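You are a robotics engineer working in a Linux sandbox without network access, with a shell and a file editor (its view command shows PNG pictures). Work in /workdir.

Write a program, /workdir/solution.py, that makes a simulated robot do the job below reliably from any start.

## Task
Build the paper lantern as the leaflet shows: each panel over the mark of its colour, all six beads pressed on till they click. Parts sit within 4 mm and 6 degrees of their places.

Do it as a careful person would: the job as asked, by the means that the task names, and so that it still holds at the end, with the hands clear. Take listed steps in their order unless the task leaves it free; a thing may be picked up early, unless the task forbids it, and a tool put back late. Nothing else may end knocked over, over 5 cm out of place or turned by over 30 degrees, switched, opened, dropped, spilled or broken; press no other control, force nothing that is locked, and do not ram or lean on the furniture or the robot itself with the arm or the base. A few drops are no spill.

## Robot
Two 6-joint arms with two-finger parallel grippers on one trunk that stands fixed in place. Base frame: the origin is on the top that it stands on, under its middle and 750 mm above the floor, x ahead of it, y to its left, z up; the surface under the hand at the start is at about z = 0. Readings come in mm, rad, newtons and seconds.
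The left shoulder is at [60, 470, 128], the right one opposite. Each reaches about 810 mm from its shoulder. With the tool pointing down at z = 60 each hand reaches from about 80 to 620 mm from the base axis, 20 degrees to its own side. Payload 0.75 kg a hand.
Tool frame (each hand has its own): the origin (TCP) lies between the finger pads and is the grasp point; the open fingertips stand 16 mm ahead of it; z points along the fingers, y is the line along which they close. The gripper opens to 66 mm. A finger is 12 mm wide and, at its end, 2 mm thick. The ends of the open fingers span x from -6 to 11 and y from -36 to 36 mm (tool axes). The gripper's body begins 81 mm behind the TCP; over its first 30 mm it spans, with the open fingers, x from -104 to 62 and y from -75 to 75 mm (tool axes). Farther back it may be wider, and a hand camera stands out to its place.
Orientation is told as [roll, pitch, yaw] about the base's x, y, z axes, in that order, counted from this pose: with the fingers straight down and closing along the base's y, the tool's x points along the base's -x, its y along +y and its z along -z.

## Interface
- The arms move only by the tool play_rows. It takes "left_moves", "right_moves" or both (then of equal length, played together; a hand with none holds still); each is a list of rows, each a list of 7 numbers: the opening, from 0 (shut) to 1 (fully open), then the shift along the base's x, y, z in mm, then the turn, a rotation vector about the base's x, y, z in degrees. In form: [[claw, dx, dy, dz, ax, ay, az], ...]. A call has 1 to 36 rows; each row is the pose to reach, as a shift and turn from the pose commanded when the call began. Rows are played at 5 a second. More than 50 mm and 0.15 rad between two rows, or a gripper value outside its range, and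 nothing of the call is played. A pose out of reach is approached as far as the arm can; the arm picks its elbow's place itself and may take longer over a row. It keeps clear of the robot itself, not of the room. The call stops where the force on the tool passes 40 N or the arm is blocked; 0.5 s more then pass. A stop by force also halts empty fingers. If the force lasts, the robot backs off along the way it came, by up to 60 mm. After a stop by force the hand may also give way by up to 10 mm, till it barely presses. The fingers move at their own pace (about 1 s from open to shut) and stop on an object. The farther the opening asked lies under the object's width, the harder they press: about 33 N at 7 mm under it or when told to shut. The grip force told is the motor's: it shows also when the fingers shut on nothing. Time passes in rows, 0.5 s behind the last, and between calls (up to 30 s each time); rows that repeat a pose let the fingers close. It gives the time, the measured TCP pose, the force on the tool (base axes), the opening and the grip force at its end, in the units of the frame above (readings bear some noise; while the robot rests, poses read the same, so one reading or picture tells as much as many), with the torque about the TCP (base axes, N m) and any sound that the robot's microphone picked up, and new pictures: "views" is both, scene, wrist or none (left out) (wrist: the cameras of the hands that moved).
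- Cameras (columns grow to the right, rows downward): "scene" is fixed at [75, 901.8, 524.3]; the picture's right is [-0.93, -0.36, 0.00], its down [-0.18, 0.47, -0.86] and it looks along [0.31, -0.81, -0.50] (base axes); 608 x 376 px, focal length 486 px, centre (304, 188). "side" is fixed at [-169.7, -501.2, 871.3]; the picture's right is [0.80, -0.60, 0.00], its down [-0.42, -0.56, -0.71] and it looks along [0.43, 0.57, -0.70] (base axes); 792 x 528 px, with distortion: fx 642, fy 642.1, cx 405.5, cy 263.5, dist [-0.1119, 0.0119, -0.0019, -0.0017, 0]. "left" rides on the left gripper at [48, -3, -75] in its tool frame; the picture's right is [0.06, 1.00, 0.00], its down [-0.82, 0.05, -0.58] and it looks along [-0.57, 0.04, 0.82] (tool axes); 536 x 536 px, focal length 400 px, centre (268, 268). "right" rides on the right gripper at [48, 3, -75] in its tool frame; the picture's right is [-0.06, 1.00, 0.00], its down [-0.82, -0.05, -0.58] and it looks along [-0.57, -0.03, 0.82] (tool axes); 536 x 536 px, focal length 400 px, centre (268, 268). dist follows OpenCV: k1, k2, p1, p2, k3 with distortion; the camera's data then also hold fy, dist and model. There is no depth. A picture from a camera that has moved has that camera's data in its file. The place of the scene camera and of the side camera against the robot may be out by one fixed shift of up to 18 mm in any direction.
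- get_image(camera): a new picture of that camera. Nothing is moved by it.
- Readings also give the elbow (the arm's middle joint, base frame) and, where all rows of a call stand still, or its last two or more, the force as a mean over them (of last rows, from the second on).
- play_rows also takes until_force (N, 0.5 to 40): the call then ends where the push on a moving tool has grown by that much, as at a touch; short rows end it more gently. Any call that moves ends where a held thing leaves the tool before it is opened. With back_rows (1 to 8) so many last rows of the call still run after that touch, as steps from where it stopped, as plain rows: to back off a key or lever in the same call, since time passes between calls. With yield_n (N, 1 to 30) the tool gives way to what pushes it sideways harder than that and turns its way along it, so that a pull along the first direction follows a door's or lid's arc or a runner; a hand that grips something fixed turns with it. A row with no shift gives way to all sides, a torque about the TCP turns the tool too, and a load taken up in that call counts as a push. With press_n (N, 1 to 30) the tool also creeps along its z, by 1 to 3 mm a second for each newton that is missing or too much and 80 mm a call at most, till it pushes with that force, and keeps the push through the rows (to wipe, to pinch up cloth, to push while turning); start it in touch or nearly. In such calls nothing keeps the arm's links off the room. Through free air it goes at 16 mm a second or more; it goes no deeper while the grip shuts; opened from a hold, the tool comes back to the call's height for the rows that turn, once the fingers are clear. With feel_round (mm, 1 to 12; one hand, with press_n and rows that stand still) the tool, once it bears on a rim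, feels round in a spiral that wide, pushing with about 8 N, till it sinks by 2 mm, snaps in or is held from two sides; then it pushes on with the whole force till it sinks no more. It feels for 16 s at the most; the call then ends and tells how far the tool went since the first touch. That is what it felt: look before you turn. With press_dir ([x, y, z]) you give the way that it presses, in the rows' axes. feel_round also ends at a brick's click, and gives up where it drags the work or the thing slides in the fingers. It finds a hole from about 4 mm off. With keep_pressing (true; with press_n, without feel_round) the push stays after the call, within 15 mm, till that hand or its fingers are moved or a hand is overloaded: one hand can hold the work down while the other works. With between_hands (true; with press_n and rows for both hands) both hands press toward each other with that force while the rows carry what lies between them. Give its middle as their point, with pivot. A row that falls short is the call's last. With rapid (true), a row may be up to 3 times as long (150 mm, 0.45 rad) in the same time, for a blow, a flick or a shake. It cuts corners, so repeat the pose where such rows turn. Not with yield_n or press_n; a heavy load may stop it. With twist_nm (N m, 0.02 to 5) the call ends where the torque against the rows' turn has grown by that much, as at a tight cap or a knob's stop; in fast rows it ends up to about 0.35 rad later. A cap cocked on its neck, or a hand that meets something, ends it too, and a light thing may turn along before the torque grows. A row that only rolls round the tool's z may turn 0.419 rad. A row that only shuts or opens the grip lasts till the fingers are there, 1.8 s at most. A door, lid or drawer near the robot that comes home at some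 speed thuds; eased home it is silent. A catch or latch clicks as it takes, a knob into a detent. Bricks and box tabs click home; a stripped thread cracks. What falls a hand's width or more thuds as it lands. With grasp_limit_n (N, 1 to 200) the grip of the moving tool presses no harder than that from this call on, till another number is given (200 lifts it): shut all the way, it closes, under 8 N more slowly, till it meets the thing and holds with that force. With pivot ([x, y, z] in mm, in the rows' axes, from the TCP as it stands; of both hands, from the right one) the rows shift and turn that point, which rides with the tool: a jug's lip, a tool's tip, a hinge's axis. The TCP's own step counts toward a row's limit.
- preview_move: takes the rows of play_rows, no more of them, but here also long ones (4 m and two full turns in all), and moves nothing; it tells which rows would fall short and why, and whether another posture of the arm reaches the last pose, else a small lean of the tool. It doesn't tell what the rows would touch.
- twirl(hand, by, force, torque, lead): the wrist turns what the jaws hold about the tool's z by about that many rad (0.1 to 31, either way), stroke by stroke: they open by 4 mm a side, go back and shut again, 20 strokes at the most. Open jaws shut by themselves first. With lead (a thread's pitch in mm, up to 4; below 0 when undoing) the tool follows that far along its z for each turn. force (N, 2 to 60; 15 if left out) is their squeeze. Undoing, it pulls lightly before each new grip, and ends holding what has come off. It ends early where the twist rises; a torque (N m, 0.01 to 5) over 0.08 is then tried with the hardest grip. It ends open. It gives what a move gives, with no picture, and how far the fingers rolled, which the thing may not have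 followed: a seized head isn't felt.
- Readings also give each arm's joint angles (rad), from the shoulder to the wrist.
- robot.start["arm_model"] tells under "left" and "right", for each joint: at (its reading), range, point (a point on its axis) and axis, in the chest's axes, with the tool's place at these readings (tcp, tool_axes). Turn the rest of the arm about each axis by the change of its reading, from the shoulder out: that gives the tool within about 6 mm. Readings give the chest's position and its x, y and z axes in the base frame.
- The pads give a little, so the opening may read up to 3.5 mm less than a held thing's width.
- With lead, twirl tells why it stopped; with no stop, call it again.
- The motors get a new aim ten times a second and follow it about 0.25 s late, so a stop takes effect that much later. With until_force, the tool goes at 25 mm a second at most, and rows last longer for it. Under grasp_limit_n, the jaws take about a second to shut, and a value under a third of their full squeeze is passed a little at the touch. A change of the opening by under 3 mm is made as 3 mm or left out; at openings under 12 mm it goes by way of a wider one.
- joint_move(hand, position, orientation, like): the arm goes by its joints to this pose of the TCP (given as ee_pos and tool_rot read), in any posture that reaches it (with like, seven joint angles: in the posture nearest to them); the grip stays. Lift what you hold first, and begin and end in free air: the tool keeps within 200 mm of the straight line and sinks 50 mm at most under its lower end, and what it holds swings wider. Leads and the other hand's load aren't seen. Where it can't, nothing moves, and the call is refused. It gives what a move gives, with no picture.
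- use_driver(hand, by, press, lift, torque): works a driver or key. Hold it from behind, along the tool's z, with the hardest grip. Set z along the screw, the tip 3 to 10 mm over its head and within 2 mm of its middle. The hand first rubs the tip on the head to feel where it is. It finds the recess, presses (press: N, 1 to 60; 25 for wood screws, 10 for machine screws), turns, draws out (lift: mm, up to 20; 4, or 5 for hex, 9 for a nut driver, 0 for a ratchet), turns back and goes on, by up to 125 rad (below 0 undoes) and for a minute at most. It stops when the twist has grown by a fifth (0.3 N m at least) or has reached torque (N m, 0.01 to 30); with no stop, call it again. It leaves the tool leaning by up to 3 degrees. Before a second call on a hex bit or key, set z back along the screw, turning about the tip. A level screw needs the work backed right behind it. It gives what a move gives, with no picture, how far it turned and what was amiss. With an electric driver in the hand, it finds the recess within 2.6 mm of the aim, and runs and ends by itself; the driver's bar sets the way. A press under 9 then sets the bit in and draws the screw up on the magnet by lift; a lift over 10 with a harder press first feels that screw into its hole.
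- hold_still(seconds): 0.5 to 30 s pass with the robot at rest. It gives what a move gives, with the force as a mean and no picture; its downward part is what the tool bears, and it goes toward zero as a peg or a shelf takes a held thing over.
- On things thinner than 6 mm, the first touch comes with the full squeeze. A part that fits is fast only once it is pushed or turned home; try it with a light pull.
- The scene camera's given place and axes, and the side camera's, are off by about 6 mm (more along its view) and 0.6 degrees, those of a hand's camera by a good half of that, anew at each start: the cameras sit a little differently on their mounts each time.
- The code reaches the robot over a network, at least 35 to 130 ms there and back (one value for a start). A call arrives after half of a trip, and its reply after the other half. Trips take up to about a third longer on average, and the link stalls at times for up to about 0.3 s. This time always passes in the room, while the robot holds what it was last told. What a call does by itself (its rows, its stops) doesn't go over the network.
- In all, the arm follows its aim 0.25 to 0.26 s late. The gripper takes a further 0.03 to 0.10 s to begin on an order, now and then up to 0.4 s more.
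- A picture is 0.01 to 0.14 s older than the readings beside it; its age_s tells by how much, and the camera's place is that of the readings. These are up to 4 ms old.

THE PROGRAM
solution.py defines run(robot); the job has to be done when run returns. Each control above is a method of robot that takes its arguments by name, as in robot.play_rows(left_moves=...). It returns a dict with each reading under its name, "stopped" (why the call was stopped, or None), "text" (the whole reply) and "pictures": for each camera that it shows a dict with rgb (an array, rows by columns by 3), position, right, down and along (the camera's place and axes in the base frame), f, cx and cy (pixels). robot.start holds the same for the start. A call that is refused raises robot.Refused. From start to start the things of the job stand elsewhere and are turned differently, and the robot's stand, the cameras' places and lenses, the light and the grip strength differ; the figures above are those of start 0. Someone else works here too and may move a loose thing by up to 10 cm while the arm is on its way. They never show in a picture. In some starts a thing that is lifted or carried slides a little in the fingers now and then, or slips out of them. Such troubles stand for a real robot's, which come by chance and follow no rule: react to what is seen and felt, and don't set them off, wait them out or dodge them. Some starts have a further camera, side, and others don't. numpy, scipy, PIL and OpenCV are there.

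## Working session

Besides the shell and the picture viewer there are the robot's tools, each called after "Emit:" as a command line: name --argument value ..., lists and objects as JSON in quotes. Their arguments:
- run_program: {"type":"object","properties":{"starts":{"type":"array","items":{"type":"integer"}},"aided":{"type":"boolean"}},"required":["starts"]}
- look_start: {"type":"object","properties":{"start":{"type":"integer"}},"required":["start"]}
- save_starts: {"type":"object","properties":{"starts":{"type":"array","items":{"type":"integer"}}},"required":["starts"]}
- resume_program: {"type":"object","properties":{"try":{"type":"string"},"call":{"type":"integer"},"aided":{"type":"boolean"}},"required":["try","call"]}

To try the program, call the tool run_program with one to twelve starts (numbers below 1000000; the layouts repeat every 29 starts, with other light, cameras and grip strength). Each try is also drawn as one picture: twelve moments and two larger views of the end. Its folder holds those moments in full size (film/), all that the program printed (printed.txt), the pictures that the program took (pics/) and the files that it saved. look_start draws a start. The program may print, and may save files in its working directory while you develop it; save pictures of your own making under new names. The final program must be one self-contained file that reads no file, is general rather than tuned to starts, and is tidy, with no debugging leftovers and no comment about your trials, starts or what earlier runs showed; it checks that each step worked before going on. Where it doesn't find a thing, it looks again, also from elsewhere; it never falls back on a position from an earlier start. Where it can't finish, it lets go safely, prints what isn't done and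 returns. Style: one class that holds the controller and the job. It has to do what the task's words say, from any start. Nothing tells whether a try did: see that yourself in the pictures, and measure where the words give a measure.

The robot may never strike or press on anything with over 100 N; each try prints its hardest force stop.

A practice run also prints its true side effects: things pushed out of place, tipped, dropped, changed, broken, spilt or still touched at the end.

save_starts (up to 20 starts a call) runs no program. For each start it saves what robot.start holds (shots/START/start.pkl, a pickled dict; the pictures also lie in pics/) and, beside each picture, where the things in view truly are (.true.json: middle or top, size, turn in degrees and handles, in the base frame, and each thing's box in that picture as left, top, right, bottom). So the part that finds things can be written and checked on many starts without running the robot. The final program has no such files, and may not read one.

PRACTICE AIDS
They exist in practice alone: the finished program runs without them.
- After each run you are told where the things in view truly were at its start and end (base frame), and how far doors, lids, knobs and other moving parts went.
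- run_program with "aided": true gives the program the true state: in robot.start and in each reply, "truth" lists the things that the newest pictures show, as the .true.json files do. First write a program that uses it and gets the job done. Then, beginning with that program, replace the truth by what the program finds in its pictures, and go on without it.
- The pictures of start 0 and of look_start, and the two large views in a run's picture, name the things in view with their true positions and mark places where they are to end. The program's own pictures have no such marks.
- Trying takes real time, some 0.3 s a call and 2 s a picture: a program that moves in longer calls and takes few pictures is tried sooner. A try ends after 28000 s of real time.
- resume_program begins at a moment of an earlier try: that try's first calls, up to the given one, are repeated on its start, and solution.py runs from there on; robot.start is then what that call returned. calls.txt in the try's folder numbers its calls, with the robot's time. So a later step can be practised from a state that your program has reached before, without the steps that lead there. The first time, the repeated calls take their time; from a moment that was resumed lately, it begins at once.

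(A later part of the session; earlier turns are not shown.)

```bash
cd /workdir && ls && wc -l src/*.py
```

```text
__pycache__
aimerr.py
build.py
cal1.py
cal2.py
cal3.py
dev.py
devrun.py
e30.py
e31.py
e32.py
e33.py
e34.py
e35.py
ed.py
fake.py
lantern.py
lg.sh
o1.txt
o2.txt
pics
runs
shots
solution.py
src
src_v1
src_v2
src_v3
src_v4
start0
t1.py
t10.py
t11.py
t2.py
t20.py
t21.py
t22.py
t23.py
t24.py
t25.py
t26.py
t27.py
t28.py
t29.py
t3.py
t30.py
t31.py
t32.py
t33.py
t4.py
t5.py
t6.py
t7.py
t8.py
t9.py
tr.py
v
wrapper.py
   245 src/a_head.py
   433 src/b_vision.py
   539 src/c_control.py
   191 src/d_find.py
   263 src/e_hand.py
   294 src/f_job.py
     4 src/z_tail.py
  1969 total
```

```bash
cd /workdir && cat src/a_head.py src/b_vision.py
```

```text
"""Builds the paper lantern: posts, candle, roof, beads, then the red, yellow and green panels."""
import functools
import itertools
import re
from types import SimpleNamespace as Record

import cv2
import numpy as np
from scipy.sparse.csgraph import dijkstra
from scipy.spatial import ConvexHull
from scipy.spatial.distance import cdist
from scipy.spatial.transform import Rotation

JOINTS = [0, 1, 3, 4, 5, 6]
UP = np.array([0.0, 0.0, 1.0])
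OPENING = 66.0
BAND = np.array([4.0, 10.0, 8.0, 3.5, 3.5, 4.0]) / 1000    # half the dead band of each joint, rad
SAG = np.array([6.0, 20.0, 28.0, 8.0, 16.0, 8.0]) / 1000    # the most that each joint hangs off its command, rad
REACH = np.array([400.0, 450.0, 400.0, 200.0, 250.0, 120.0])    # about how far each joint swings the hand, mm / rad
STIFFNESS = np.array([43.0, 265.0, 227.0, 10.4, 37.0, 10.4]) * 1000    # of each joint, N mm / rad
FINGER = np.array([(7.5, -0.5, 17), (7.5, 3.5, 17), (-7, -0.5, 17), (19, 22, -30), (17, 70, -45),
                   (-15, 70, -55), (-33, 4, -55)])    # what hides the hand camera's view
AREAS = {"left": (250, 900), "middle": (20, 250), "right": (-900, 20)}    # strips of the table, by y

# The kit, in mm. A part's frame has its origin under its middle; a hexagon has a corner on x.
BASE_TOP = 32.0
POST_CIRCLE = 82.0
SLOT_APOTHEM = 71.0
ROOF_THICK = 8.0
BOARD_TOP = 8.0
HOLE_FLOOR = 8.0
POST_SHOULDER = 143.5

# For each kind: its width in the grip, the fingers' gap around it, how far the hand may be off as it grips, the height
# of its middle, the height over its seat at which the seat takes it, and that up to which the way down is narrow.
KINDS = {"post": Record(width=12.0, spread=34.0, play=8.0, middle=82.0, engage=24.0, above=44.0),
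         "candle": Record(width=37.8, spread=54.0, play=6.0, middle=24.0, engage=8.0, above=90.0),
         "roof": Record(width=26.0, spread=48.0, play=9.0, middle=8.0, engage=20.5, above=45.0),
         "bead": Record(width=17.8, spread=27.0, play=5.0, middle=9.0, engage=12.5, above=40.0),
         "panel": Record(width=12.0, spread=26.0, play=6.0, middle=76.0, engage=138.0, above=0.0)}
TAB_ENDS = Record(width=56.0, spread=OPENING, play=8.0)    # two more ways to pinch a panel
EDGE = Record(width=5.0, spread=26.0, play=8.0)
ALL_ROUND = np.radians(np.arange(0, 360, 15))

# Colour weights that are higher inside a feature than around it.
TINT = {"red": (1.0, -0.6, -0.4), "yellow": (0.3, 0.7, -0.8), "green": (-0.6, 1.0, -0.2),
        "gold": (0.55, 0.1, -1.0), "dark": (-0.4, -0.3, -0.3), "any": (0.0, 0.0, 0.0)}
# The hue, how far it may be off, and the least saturation.
HUES = {"bead": (40, 20, 0.55), "red": (5, 18, 0.55), "yellow": (46, 14, 0.6), "green": (120, 45, 0.2)}


# ---------------------------------------------------------------- geometry

def pose(rot=None, pos=(0, 0, 0)):
    out = np.eye(4)
    out[:3, 3] = pos
    if rot is not None:
        out[:3, :3] = rot
    return out


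def rotation(vector):
    return cv2.Rodrigues(np.asarray(vector, float))[0]


def rotvec(rot):
    return Rotation.from_matrix(rot[:3, :3]).as_rotvec()


def yawed(angle, pos=(0, 0, 0)):
    return pose(rotation(UP * angle), pos)


def yaw_of(frame):
    return np.arctan2(frame[1, 0], frame[0, 0])


def inverse(frame):
    return pose(frame[:3, :3].T, -frame[:3, :3].T @ frame[:3, 3])


def apply(frame, points):
    return np.asarray(points, float) @ frame[:3, :3].T + frame[:3, 3]


def shifted(frame, shift):
    return pose(frame[:3, :3], frame[:3, 3] + shift)


def raised(frame, height):
    return shifted(frame, UP * height)


def backed(frame, distance):
    """The tool's pose drawn back along its fingers."""
    return shifted(frame, -distance * frame[:3, 2])


def nudged(frame, step):
    """The frame turned about its own origin by step[:3] and shifted by step[3:]."""
    return pose(rotation(step[:3]) @ frame[:3, :3], frame[:3, 3] + step[3:])


def gap(start, end):
    """The step that nudges start into end."""
    return np.r_[rotvec(end[:3, :3] @ start[:3, :3].T), end[:3, 3] - start[:3, 3]]


def apart(first, second):
    return np.linalg.norm(first[:3, 3] - second[:3, 3])


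def unit(vectors):
    return vectors / np.maximum(np.linalg.norm(vectors, axis=-1, keepdims=True), 1e-9)


def wrap(angle, period=2 * np.pi):
    return (angle + period / 2) % period - period / 2


def level(angle):
    return np.array([np.cos(angle), np.sin(angle), 0.0])


def tool_pose(pos, heading, lean=0.0, roll=0.0):
    """Fingers down, then leaning out along the heading; at roll 0 the camera is behind them."""
    rot = rotation(UP * heading) @ rotation([0, -lean, 0]) @ np.diag([-1.0, 1.0, -1.0])
    return pose(rot @ rotation(UP * roll), pos)


def pointing(axis, pos):
    """The frame at pos with its z along the axis and its y level."""
    return yawed(np.arctan2(axis[1], axis[0]), pos) @ pose(rotation((0, np.arccos(np.clip(axis[2], -1, 1)), 0)))


def all_round(frame):
    """The frame turned to all sides about the z axis that it is given in."""
    return [yawed(turn) @ frame for turn in ALL_ROUND]


def tilt_of(frame):
    return np.degrees(np.arccos(np.clip(frame[2, 2], -1, 1)))


def lever(point, origin):
    """Maps a (turn, shift) step about origin to the same step about point."""
    out = np.eye(6)
    out[3:, :3] = np.cross(np.eye(3), point - origin).T
    return out


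# ---------------------------------------------------------------- shapes
# A shape is a list of convex pieces, each a cloud of points in the part's frame.

def turned(*profile):
    """A solid of revolution with these (radius, height) corners."""
    spokes = np.array([level(a) for a in np.arange(48) * np.pi / 24])
    return np.vstack([radius * spokes + height * UP for radius, height in profile])


def block(half_x, half_y, low, high):
    return np.array(list(itertools.product((-half_x, half_x), (-half_y, half_y), (low, high))), float)


def hexagon(apothem, low, high):
    return np.array([apothem / np.cos(np.pi / 6) * level(k * np.pi / 3) + z * UP
                     for k in range(6) for z in (low, high)])


SHAPES = {
    "base": [hexagon(85, 0, BASE_TOP), turned((24.2, BASE_TOP), (24.2, 40))],
    "post": [turned((4.2, 0), (6, 2), (6, 143.5)), turned((3, 143.5), (3, 160), (1.2, 164))],
    "cup": [turned((11, 0), (11, 20))],
    "candle": [turned((18, 0), (19, 0.9), (19.1, 48.1), (18.2, 49.6)),
               turned((2.1, 46), (4, 52.4), (3.8, 57.8), (0.7, 68))],
    "roof": [hexagon(84.8, 0, ROOF_THICK), turned((13, 20), (13, 39), (8, 44))],
    "bead": [turned((7.5, 0), (8.6, 2.4), (8.9, 6), (8.9, 9), (8.7, 12.2), (7.5, 15.2), (5.5, 17.2), (3, 18.5),
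                    (0.5, 19))],
    "panel": [block(2.5, 30.5, 0, 138), block(6, 28, 138, 152)],
    "rack": [block(9, 36, 0, 25)],
    "board": [block(155, 110, 0, BOARD_TOP)],
    "foot": [turned((105, 0), (105, 12)), turned((68, 12), (68, 90)), turned((55, 90), (55, 190))],
    "pole": [turned((50, -200), (50, 400))]}
LOOSE = (1.0, 1.0, 1.0, 99, 99, 99)


def distance(shape, frame, points):
    """How far each point is from the round or boxed bounds of the shape's pieces."""
    local, nearest = apply(inverse(frame), points), np.inf
    for piece in shape:
        low, high = piece.min(0), piece.max(0)
        outside = np.maximum(local - high, low - local)
        if len(piece) > 8:
            outside[..., 0] = np.linalg.norm(local[..., :2], axis=-1) - high[0]
            outside = outside[..., ::2]
        nearest = np.minimum(nearest, np.linalg.norm(np.maximum(outside, 0), axis=-1)
                             + np.minimum(outside.max(-1), 0))
    return nearest


@functools.lru_cache
def hand_balls(opening):
    """Balls (x, y, z, radius) in the tool frame that fill the hand."""
    balls = [(52, 0, -80, 15), (30, 0, -82, 12), (-40, 0, -122, 20), (-64, 0, -117, 26), (-83, 0, -110, 26)]
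    balls += [(0, 0, z, 31) for z in range(-110, -215, -25)]
    balls += [(x, y, -80, 13) for x in (-6, 6) for y in np.linspace(-64, 64, 9)]
    for z, half_width, thick in ((14.5, 6.5, 3), (10, 8, 5), (4, 10, 7.5), (-4, 13, 11), (-15, 17, 16),
                                 (-28, 22, 21), (-43, 28, 26), (-58, 22, 22)):
        radius = thick / 2
        balls += [(k * (half_width - radius), side * (opening / 2 + radius), z, radius)
                  for k in (-1, 0, 1) for side in (-1, 1)]
    return np.array(balls, float)


def placed_balls(balls, frame):
    return np.c_[apply(frame, balls[:, :3]), balls[:, 3]]


def skin(shape):
    """Small balls all over a shape."""
    points = np.vstack([np.linspace(first, second, int(np.linalg.norm(second - first) / 12) + 2)
                        for piece in shape
                        for first, second in itertools.combinations(piece[::6 if len(piece) > 12 else 1], 2)])
    cells = np.unique(np.floor(points / 13), axis=0, return_index=True)[1]
    return np.c_[points[cells], np.full(len(cells), 1.0)]


SKINS = {kind: skin(SHAPES[kind]) for kind in ("post", "candle", "roof", "bead", "panel")}
PLANES = {kind: [np.unique(ConvexHull(piece[::4 if len(piece) > 12 else 1]).equations.round(3), axis=0)
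                 for piece in shape] for kind, shape in SHAPES.items()}
BOUNDS = {kind: (UP * shape[-1][:, 2].max() / 2,
                 np.linalg.norm(np.vstack(shape) - UP * shape[-1][:, 2].max() / 2, axis=1).max() + 1)
          for kind, shape in SHAPES.items()}


def covered(kind, frame, eye, points):
    """Which points a part hides from an eye."""
    eye, points = apply(inverse(frame), eye), apply(inverse(frame), points)
    rays = points - eye - 2.5 * unit(points - eye)
    hidden = np.zeros(len(points), bool)
    for planes in PLANES[kind]:
        rate = rays @ planes[:, :3].T + 1e-9
        cross = (0.6 - planes[:, 3] - planes[:, :3] @ eye) / rate
        hidden |= np.where(rate < 0, cross, 0).max(1) < np.where(rate > 0, cross, 1).min(1).clip(max=1)
    return hidden

# ---------------------------------------------------------------- edge models
# A model is an array with one row a point: place, outward normal, normal of its face, tint.

def edge_points(places, outward, face, tint):
    places = np.asarray(places, float)
    return np.hstack([places] + [np.broadcast_to(part, places.shape)
                                 for part in (outward, face, TINT[tint])])


def placed(model, frame):
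    rot = frame[:3, :3].T
    return np.hstack([apply(frame, model[:, :3]), model[:, 3:6] @ rot, model[:, 6:9] @ rot,
                      model[:, 9:]])


def circle_edge(centre, radius, count, tint, outward=1, face=UP):
    spokes = np.array([level(a) for a in np.arange(count) * 2 * np.pi / count])
    return edge_points(centre + radius * spokes, outward * spokes, face, tint)


def box_edge(centre, along, across, corner, tint, spacing=5.0):
    """The outline of a rectangle with the two half sides given, leaving out its corners."""
    face = unit(np.cross(along, across))
    sides = []
    for side, other in ((along, across), (across, along)):
        half = max(np.linalg.norm(side) - corner, 0.0)
        steps = np.linspace(-half, half, int(2 * half / spacing) + 2)[:, None] * unit(np.array(side))
        for sign in (1, -1):
            out = sign * np.array(other, float)
            sides.append(edge_points(centre + steps + out, unit(out), face, tint))
    return np.vstack(sides)


def hexagon_edge(height):
    rim = [(84.9, y, height) for y in np.linspace(-42, 42, 12)]
    return edge_points(rim, (1, 0, 0), UP, "any")


def outline(shape, eye, spacing=3.0, tint="any"):
    """The model of the outline that a shape shows to an eye."""
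    ahead = unit(shape[0].mean(0) - eye)
    across = np.linalg.svd(ahead[None])[2][1:]

    def flat(points):
        return (1000 * (points - eye) @ across.T / ((points - eye) @ ahead)[:, None]).astype(np.float32)

    rims = [piece[cv2.convexHull(flat(piece), returnPoints=False)[:, 0]] for piece in shape]
    parts = []
    for k, rim in enumerate(rims):
        sides = np.roll(rim, -1, axis=0) - rim
        ends = np.cumsum(np.linalg.norm(np.cross(sides, unit(rim - eye)), axis=1) + 1e-9)
        steps = np.arange(spacing / 2, ends[-1], spacing)
        side = np.searchsorted(ends, steps)
        share = 1 - (ends[side] - steps) / np.diff(np.r_[0, ends])[side]
        places = rim[side] + sides[side] * share[:, None]
        face = unit(eye - places)
        outward = unit(np.cross(sides[side], face))
        outward *= np.sign(((places - rim.mean(0)) * outward).sum(1))[:, None]
        shown = np.ones(len(places), bool)
        for other in rims[:k] + rims[k + 1:]:
            shown &= ~within(flat(other), flat(places + 0.5 * outward))
        parts.append(edge_points(places, outward, face, tint)[shown])
    return np.vstack(parts)


def within(polygon, points, margin=0.0):
    """Which points lie in a convex polygon, or within the margin of it."""
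    sides = np.roll(polygon, -1, axis=0) - polygon
    inward = unit(sides[:, ::-1] * (1, -1))
    inward *= np.sign(((polygon.mean(0) - polygon) * inward).sum(1))[:, None]
    return (points @ inward.T - (polygon * inward).sum(1) >= -margin).all(1)


def post_model(eye):
    """The outlines of the post and its pin, densest at their ends."""
    body, pin = outline(SHAPES["post"], eye, 0.7), outline(SHAPES["post"][1:], eye, 0.7)
    model = np.vstack([body[body[:, 2] < 143.6], pin[(pin[:, 2] > 144) | (eye[2] > 150)]])
    at_end = np.abs(model[:, 2:3] - (0, POST_SHOULDER, 162)).min(1) < 2.5
    return np.vstack([model[at_end | (np.arange(len(model)) % 5 == 0)], circle_edge(164 * UP, 1.3, 10, "any")])


def bead_model(eye):
    return outline(SHAPES["bead"], eye, 1.0, "gold")


def candle_model(eye):
    flame = outline(SHAPES["candle"][1:], eye, 1.5, "gold")
    return np.vstack([outline(SHAPES["candle"][:1], eye, 2.5), flame[(flame[:, 2] > 50) | (eye[2] > 90)],
                      circle_edge(49.6 * UP, 15.8, 30, "dark")])


def panel_model(colour, eye):
    """The outline, the top of the tab and the frame that is printed on the faces."""
    ink = "green" if colour == "red" else "red"
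    face = (np.sign(eye[0]) * 2.5, 0, 69.5)
    frame = [box_edge(face, (0, np.sign(eye[0]) * (26 + side), 0), (0, 0, 55 + side), 3, ink, 6) for side in (1, -1)]
    frame[1][:, 3:6] *= -1
    return np.vstack([outline(SHAPES["panel"], eye, 4), box_edge(151.8 * UP, (5.8, 0, 0), (0, 27.8, 0), 2, "any", 3),
                      *frame])


def side_angle(side):
    return np.pi / 6 + side * np.pi / 3


def base_marks(colours):
    return np.vstack([placed(box_edge((53, 0, BASE_TOP), (8.15, 0, 0), (0, 22.2, 0), 5, colour),
                             yawed(side_angle(side))) for side, colour in enumerate(colours)])


@functools.lru_cache
def base_model(colours):
    parts = [base_marks(colours), circle_edge((0, 0, 39.6), 24.2, 36, "yellow")]
    for side, colour in enumerate(colours):
        wall = [box_edge((85.2, 0, 19.8), (0, 25.3, 0), (0, 0, 7.45), 3, colour),
                box_edge((72.3, 0, BASE_TOP), (5.55, 0, 0), (0, 31.25, 0), 4, "dark", 7),
< truncated lines 363-421 >
...+ 0.5, 0, np.array(view["free"].shape[::-1]) - 1).astype(int), -1, 0)
    return view["free"][rows, columns] > 0


def find_edges(view, model, reach):
    """Looks across each visible model point for its edge, up to reach pixels away.

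    Gives the points that were looked for, the edges' normals in the picture, how far along these
    the edges lie, and which were found."""
    facing = (unit(view["cam"][:3, 3] - model[:, :3]) * model[:, 6:9]).sum(1) > 0.22
    model = model[facing & in_sight(view, project(view, model[:, :3]))]
    if not len(model):
        return np.zeros((0, 3)), np.zeros((0, 2)), np.zeros(0), np.zeros(0, bool)
    points, tint = model[:, :3], model[:, 9:]
    pixels = project(view, points)
    along = unit(project(view, points + 0.1 * np.cross(model[:, 6:9], model[:, 3:6])) - pixels)
    normal = along[:, ::-1] * (1, -1)
    normal *= np.sign(((project(view, points + 0.1 * model[:, 3:6]) - pixels) * normal).sum(1))[:, None]
    steps = np.arange(-reach - 1.5, reach + 1.6, 0.5)
    across = pixels[:, None] + steps[:, None] * normal[:, None]
    profile = sum(sample(view["soft"], across + k * along[:, None]) for k in (-1, 0, 1)) / 3
    change = profile[:, :-2] - profile[:, 2:]
    slope = np.where(tint.any(1)[:, None], (change * tint[:, None]).sum(2),
                     0.6 * np.linalg.norm(change, axis=2))
    steps = steps[1:-1]
    best = (slope * np.exp(-0.5 * (steps / reach) ** 2))[:, 1:-1].argmax(1) + 1
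    before, peak, after = (slope[np.arange(len(best)), best + k] for k in (-1, 0, 1))
    offset = steps[best] + 0.5 * np.clip(0.5 * (before - after)
                                         / np.minimum(before - 2 * peak + after, -1e-6), -1, 1)
    return points, normal, offset, (peak > 4) & (peak >= before) & (peak >= after)


def fit_pose(views, shape, frame, reaches, slack, hidden=None, about=None):
    """Fits a part's pose to the edges in the views, each of which may be a little off the others.

    slack says how far each of turn and shift may be from the pose given (about another frame, if given);
    hidden(view, points) marks covered points. Gives the pose, how many points were looked for, how many
    and what share of them fit, and the information."""
    first, drifts = frame, np.zeros((len(views), 2))
    play = [0.5 * view["f"] / np.linalg.norm(view["cam"][:3, 3] - frame[:3, 3]) for view in views]
    prior = np.diag(1 / np.square(np.r_[slack, np.repeat(play, 2) * (1 if len(views) > 1 else 1e-3)]))
    if about is not None:
        change = np.kron(np.eye(2), about[:3, :3].T) @ lever(about[:3, 3], frame[:3, 3])
        prior[:6, :6] = change.T @ prior[:6, :6] @ change
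    for reach in reaches:
        rows, offsets, looked = [], [], 0
        for k, view in enumerate(views):
            model = seen_from(view, shape, frame)
            if hidden:
                model = model[~hidden(view, model[:, :3])]
            points, normal, offset, found = find_edges({**view, "middle": view["middle"] + drifts[k]},
                                                       model, reach)
            looked += len(points)
            points, normal = points[found], normal[found]
            local = apply(inverse(view["cam"]), points)
            pull = np.c_[normal, -(normal * local[:, :2]).sum(1) / local[:, 2]] * view["f"] / local[:, 2:]
            pull = pull @ view["cam"][:3, :3].T
            rows.append(np.c_[np.cross(points - frame[:3, 3], pull), pull,
                              np.kron(np.eye(len(views))[k], normal)])
            offsets.append(offset[found])
        rows, offsets, step = np.vstack(rows), np.concatenate(offsets), np.zeros(len(prior))
        for scale in (reach, reach / 2, reach / 4, reach / 5, reach / 5):
            weight = 1 / (1 + ((offsets - rows @ step) / scale) ** 2) / max(1.0, reach / 2) ** 2
            information = rows.T @ (rows * weight[:, None])
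            step = np.linalg.solve(information + prior, rows.T @ (weight * offsets)
                                   - prior @ np.r_[gap(first, frame), drifts.ravel()])
        frame, drifts = nudged(frame, step[:6]), drifts + step[6:].reshape(-1, 2)
    good = np.exp(-np.square((offsets - rows @ step) / max(0.9, 0.7 * np.mean(play)))).sum()
    return Record(frame=frame, looked=looked, good=good, share=good / max(looked, 1), information=information[:6, :6])


def edge_maps(view):
    """For eight directions, how surely an edge runs across that direction near each pixel."""
    if "edges" not in view:
        dx, dy = (cv2.Sobel(view["soft"], -1, *order, scale=1 / 8) for order in ((1, 0), (0, 1)))
        maps = []
        for x, y, _ in map(level, np.arange(8) * np.pi / 8):
            rise = np.linalg.norm(x * dx + y * dy, axis=2) - 2 * np.linalg.norm(y * dx - x * dy, axis=2)
            maps.append(cv2.dilate(np.clip(rise / 10, 0, 1).astype(np.float32), np.ones((3, 3))))
        view["edges"] = np.where(view["free"] > 0, np.array(maps), np.nan)
    return view["edges"]


def seen_from(view, shape, frame):
    """The model in its place; shape is a model, or gives one for an eye in the part's frame."""
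    return placed(shape(apply(inverse(frame), view["cam"][:3, 3])) if callable(shape) else shape, frame)


def match(views, shape, frame, shifts):
    """How well the views show a model's edges at each of these small shifts from a pose."""
    scores = []
    for view in views:
        model = seen_from(view, shape, frame)
        points = model[:, :3]
        along = project(view, points + 0.1 * np.cross(model[:, 6:9], model[:, 3:6])) - project(view, points)
        bins = np.round(np.arctan2(along[:, 0], -along[:, 1]) * 8 / np.pi).astype(int) % 8
        maps = edge_maps(view)
        pixels = np.clip(project(view, points + shifts[:, None]) + 0.5, 0, maps.shape[1] - 1).astype(int)
        found = maps[bins, pixels[..., 1], pixels[..., 0]]
        scores.append((np.nansum(found, 1), np.isfinite(found).sum(1), np.full(len(shifts), len(points))))
    total, seen, count = np.sum(scores, 0)
    return total / np.maximum(seen, 0.6 * count)


def scan(views, shape, frame, extent, step=2.0):
    """The poses within the (x, y) extent of a pose at which a shape matches, the best first."""
    tile = np.arange(-20, 20, step)
    tile = np.array([(x, y, 0) for x in tile for y in tile])
    found = []
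    for x, y in itertools.product(*(np.arange(-reach + 20, reach + 20, 40) for reach in extent)):
        middle = shifted(frame, (x, y, 0))
        scores = match(views, shape, middle, tile)
        for _ in range(2):
            best = scores.argmax()
            found.append((scores[best], shifted(middle, tile[best])))
            scores[np.linalg.norm(tile - tile[best], axis=1) < 14] = 0
    return sorted(found, key=lambda item: -item[0])


def colour_masks(view):
    hue, saturation, value = cv2.split(cv2.cvtColor(view["soft"] / 255, cv2.COLOR_RGB2HSV))
    return {"yellow": (hue > 42) & (hue < 75) & (saturation > 0.3) & (value > 0.55),
            "green": (hue > 100) & (hue < 175) & (saturation > 0.22) & (value > 0.3),
            "red": (np.abs(wrap(hue, 360)) < 16) & (saturation > 0.45) & (value > 0.55)}


def find_base(view):
    """Guesses at the base's pose and its marks' colours from patches of the marks' size."""
    patches = []
    for colour, mask in colour_masks(view).items():
        mask = cv2.morphologyEx(mask.astype(np.uint8), cv2.MORPH_OPEN, np.ones((3, 3)))
        for outline in cv2.findContours(mask, cv2.RETR_LIST, cv2.CHAIN_APPROX_NONE)[0]:
            flat = on_level(view, outline[:, 0], BASE_TOP)[:, :2].astype(np.float32)
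            centre, size, turn = cv2.minAreaRect(flat)
            if 30 < max(size) < 56 and 10 < min(size) < 24:
                patches.append((colour, np.array(centre), np.radians(turn + 90 * (size[0] > size[1]))))
    guesses = []
    for (_, centre, across), flip in itertools.product(patches, (0, np.pi)):
        marks = np.array([53 * level(across + flip + k * np.pi / 3)[:2] for k in range(6)])
        pairs = [(k, patch) for k in range(6) for patch in patches
                 if np.linalg.norm(centre - marks[0] + marks[k] - patch[1]) < 14]
        colours = {k % 3: patch[0] for k, patch in pairs}
        if len(set(colours.values())) == 2 and len(colours) == 2:
            colours[3 - sum(colours)] = ({"red", "yellow", "green"} - set(colours.values())).pop()
        if len(pairs) >= 3 and len(set(colours.values())) == 3:
            middle = np.mean([patch[1] - marks[k] for k, patch in pairs], 0)
            guesses.append((len(pairs), yawed(across + flip - np.pi / 6, (*middle, 0)),
                            tuple(colours[k % 3] for k in range(6))))
    return [guess[1:] for guess in sorted(guesses, key=lambda guess: -guess[0])[:3]]


def find_roof(view, middle, extent):
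    """Guesses at the roof's pose: its circles give the place, its slots the turn."""
    guesses = []
    for _, frame in scan([view], roof_circles()[::2], pose(None, middle), extent, 2.5)[:3]:
        turns = [frame @ yawed(angle) for angle in np.radians(np.arange(0, 60, 2))]
        guesses.append(max(turns, key=lambda turn: match([view], roof_model(), turn, np.zeros((1, 3)))[0]))
    return guesses


def find_panels(views, middle, extent):
    """Guesses at the poses and colours of upright panels, from the tops of their tabs."""
    top = box_edge(152 * UP, (6, 0, 0), (0, 28, 0), 2, "any", 6)
    found = [item for turn in np.radians(np.arange(0, 180, 5)) for item in scan(views, top, yawed(turn, middle), extent)]
    masks, guesses = [colour_masks(view) for view in views], []
    for _, frame in sorted((item for item in found if item[0] > 0.76), key=lambda item: -item[0]):
        places = apply(frame, [(0, y, 152) for y in range(-24, 25, 6)])
        shares = {colour: np.mean([sample(mask[colour].astype(np.float32), project(view, places)[None])
                                   for view, mask in zip(views, masks)]) for colour in masks[0]}
        colour = max(shares, key=shares.get)
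        if shares[colour] > 0.3 and all(apart(frame, guess[0]) > 8 for guess in guesses):
            guesses.append((frame, colour))
    return guesses


def likeness(view, kind):
    """How much each pixel has the white of the candle, the gold of a bead or a panel's colour."""
    hue, saturation, value = cv2.split(cv2.cvtColor(view["soft"] / 255, cv2.COLOR_RGB2HSV))
    if kind == "candle":
        return np.clip((0.3 - saturation) / 0.12, 0, 1) * np.clip((value - 0.55) / 0.3, 0, 1)
    middle, off, least = HUES[kind]
    return (np.clip((saturation - least) / 0.25, 0, 1) * np.clip((value - 0.2) / 0.2, 0, 1)
            * (np.abs(wrap(hue - middle, 360)) < off)).astype(np.float32)


def spots(views, kind, middle, extent, radius, hidden):
    """Places level with middle that have the kind's colour over the radius and not around, the best first."""
    grid = np.stack(np.meshgrid(*(np.arange(-reach, reach, radius / 6) for reach in extent), [0]), -1)
    grid = grid[:, :, 0] + middle
    spread = np.hypot(*np.mgrid[-12:13, -12:13])
    scores = []
    for view in views:
        pixels = project(view, grid)
        shown = in_sight(view, pixels)
        shown[shown] = ~hidden(view, grid[shown])
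        shown, means = shown.astype(np.float32), []
        for ring in (spread < 5.5, (spread > 8.5) & (spread < 12)):
            total, weight = (cv2.filter2D(layer, -1, (ring / ring.sum()).astype(np.float32))
                             for layer in (sample(likeness(view, kind), pixels) * shown, shown))
            means.append(np.where(weight > 0.5, total / np.maximum(weight, 0.5), np.nan))
        scores.append(means[0] - means[1])
    score = np.nansum(scores, 0) / (np.isfinite(scores).sum(0) + 0.3)
    peaks = (score == cv2.dilate(score, np.ones((13, 13)))) & (score > 0.15)
    return sorted(zip(score[peaks], grid[peaks]), key=lambda spot: -spot[0])


def panel_poses(views, colour, spot, hidden, random):
    """Poses near the spot, turned anyhow, at which a panel's outline holds its colour; the best first."""
    inside = [(0, y, z) for y in (-25, 0, 25) for z in np.linspace(-69, 69, 7)]
    outside = [(0, y, z) for y in (-38, 38) for z in np.linspace(-69, 69, 7)]
    outside += [(0, y, z) for y in (-25, 0, 25) for z in (-84, 84)]
    weights = np.r_[np.full(len(inside), 1.5), np.full(len(outside), -1.0)]
    maps = []
    for view in views:
        pixels = np.argwhere(likeness(view, colour) > 0)
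        shown = ~hidden(view, view["cam"][:3, 3] + 999 * sight(view, pixels[:, ::-1]))
        clear = np.zeros(view["free"].shape, np.float32)
        clear[tuple(pixels[shown].T)] = likeness(view, colour)[tuple(pixels[shown].T)]
        maps.append(cv2.GaussianBlur(clear * view["free"], (0, 0), 3))
    middles, turns = spot + random.uniform(-60, 60, (6000, 3)), Rotation.random(6000, random)
    for scale in np.geomspace(1, 0.06, 12):
        points = middles[:, None] + np.array(inside + outside) @ turns.as_matrix().transpose(0, 2, 1)
        scores = sum(sample(image, project(view, points)) @ weights for view, image in zip(views, maps))
        best = np.argsort(-scores)[:40]
        frames = [pose(turns[k].as_matrix(), middles[k]) for k in best]
        middles = np.repeat(middles[best], 50, 0) + scale * random.normal(0, 12, (2000, 3))
        turns = Rotation.from_rotvec(scale * random.normal(0, 0.25, (2000, 3))) * turns[np.repeat(best, 50)]
    return [frame @ pose(rotation((flip, 0, 0))) @ pose(None, -76 * UP) for frame in frames[:3] for flip in (0, np.pi)]


def hole_evidence(views, frame):
    """From -1 to 1: whether a bead's hole is dark in the views that should show it."""
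    votes = []
    for view in views:
        if unit(frame[:3, 3] - view["cam"][:3, 3]) @ frame[:3, 2] > 0.45:
            places = np.vstack([UP, circle_edge((0, 0, 0), 6, 12, "any")[:, :3]])
            red = sample(view["soft"], project(view, apply(frame, places))[None])[0, :, 0]
            votes.append(np.clip((0.55 - red[0] / np.median(red[1:])) / 0.15, -1, 1))
    return np.mean(votes) if votes else 0.0


def meeting(views, kind, spot, radius):
    """Where the lines of sight to a patch of the kind's colour near the spot meet."""
    normal = np.diag([1e-3, 1e-3, 0.03])
    pull = normal @ spot
    for view in views:
        found = spots([view], kind, spot, (4 * radius, 4 * radius), radius, lambda _, grid: grid[:, 2] < 0)
        for _, place in [item for item in found if np.linalg.norm(item[1] - spot) < 1.7 * radius][:1]:
            ray = unit(place - view["cam"][:3, 3])
            across = np.eye(3) - np.outer(ray, ray)
            normal, pull = normal + across, pull + across @ place
    return np.linalg.solve(normal, pull)


def tipped_axes(*tilts):
    """Up, and for each (tilt, count) so many directions all round at that tilt."""
    return [UP] + [np.cos(tilt) * UP + np.sin(tilt) * level(k * 2 * np.pi / count)
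                   for tilt, count in tilts for k in range(count)]
```

```bash
cd /workdir && sed -n 112,182p src/b_vision.py
```

```text
@functools.lru_cache
def base_model(colours):
    parts = [base_marks(colours), circle_edge((0, 0, 39.6), 24.2, 36, "yellow")]
    for side, colour in enumerate(colours):
        wall = [box_edge((85.2, 0, 19.8), (0, 25.3, 0), (0, 0, 7.45), 3, colour),
                box_edge((72.3, 0, BASE_TOP), (5.55, 0, 0), (0, 31.25, 0), 4, "dark", 7),
                hexagon_edge(BASE_TOP)]
        parts.append(placed(np.vstack(wall), yawed(side_angle(side))))
        parts.append(circle_edge(POST_CIRCLE * level(side * np.pi / 3) + BASE_TOP * UP, 7.9, 16, "dark"))
    return np.vstack(parts)


def frame_model(colours, posts, eye):
    """The base with the posts that stand in it at these poses."""
    shown = [placed(outline(SHAPES["post"], apply(inverse(post), eye), 5), post) for post in posts]
    return np.vstack([base_model(tuple(colours))] + [model[model[:, 2] > BASE_TOP + 2] for model in shown])


def roof_circles():
    return np.vstack([circle_edge(ROOF_THICK * UP, 53.7, 48, "yellow"),
                      circle_edge(ROOF_THICK * UP, 45.7, 48, "yellow", -1)])


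def roof_model():
    parts = [roof_circles()]
    for side in range(6):
        wall = [box_edge((SLOT_APOTHEM, 0, ROOF_THICK), (4.35, 0, 0), (0, 31.3, 0), 3, "dark", 5),
                hexagon_edge(ROOF_THICK)]
        parts.append(placed(np.vstack(wall), yawed(side_angle(side))))
        parts.append(circle_edge(POST_CIRCLE * level(side * np.pi / 3) + ROOF_THICK * UP, 3.5, 8, "dark"))
    return np.vstack(parts)


MODELS = {"post": post_model, "candle": candle_model, "bead": bead_model, "roof": roof_model(),
          "board": box_edge(BOARD_TOP * UP, (155, 0, 0), (0, 110, 0), 14, "any", 8)}


# ---------------------------------------------------------------- pictures
# A view is a dict: rgb, soft (smoothed), cam (the camera's pose), f, middle (pixel), hand, q.

def project(view, points):
    local = apply(inverse(view["cam"]), points)
    return local[..., :2] / np.maximum(local[..., 2:], 1e-3) * view["f"] + view["middle"]


def sight(view, pixels):
    """Unit lines of sight through these pixels."""
    flat = (np.asarray(pixels, float) - view["middle"]) / view["f"]
    return unit(np.concatenate([flat, np.ones_like(flat[..., :1])], -1) @ view["cam"][:3, :3].T)


def on_level(view, pixels, height):
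    rays, eye = sight(view, pixels), view["cam"][:3, 3]
    return eye + rays * (height - eye[2]) / np.minimum(rays[..., 2:], -1e-3)


def sample(image, pixels):
    pixels = pixels.astype(np.float32)
    return cv2.remap(image, pixels[..., 0], pixels[..., 1], cv2.INTER_LINEAR,
                     borderMode=cv2.BORDER_REPLICATE)


def in_sight(view, pixels):
    """Which pixels lie in the picture and clear of the fingers."""
    columns, rows = np.moveaxis(np.clip(pixels + 0.5, 0, np.array(view["free"].shape[::-1]) - 1).astype(int), -1, 0)
    return view["free"][rows, columns] > 0


def find_edges(view, model, reach):
    """Looks across each visible model point for its edge, up to reach pixels away.
```

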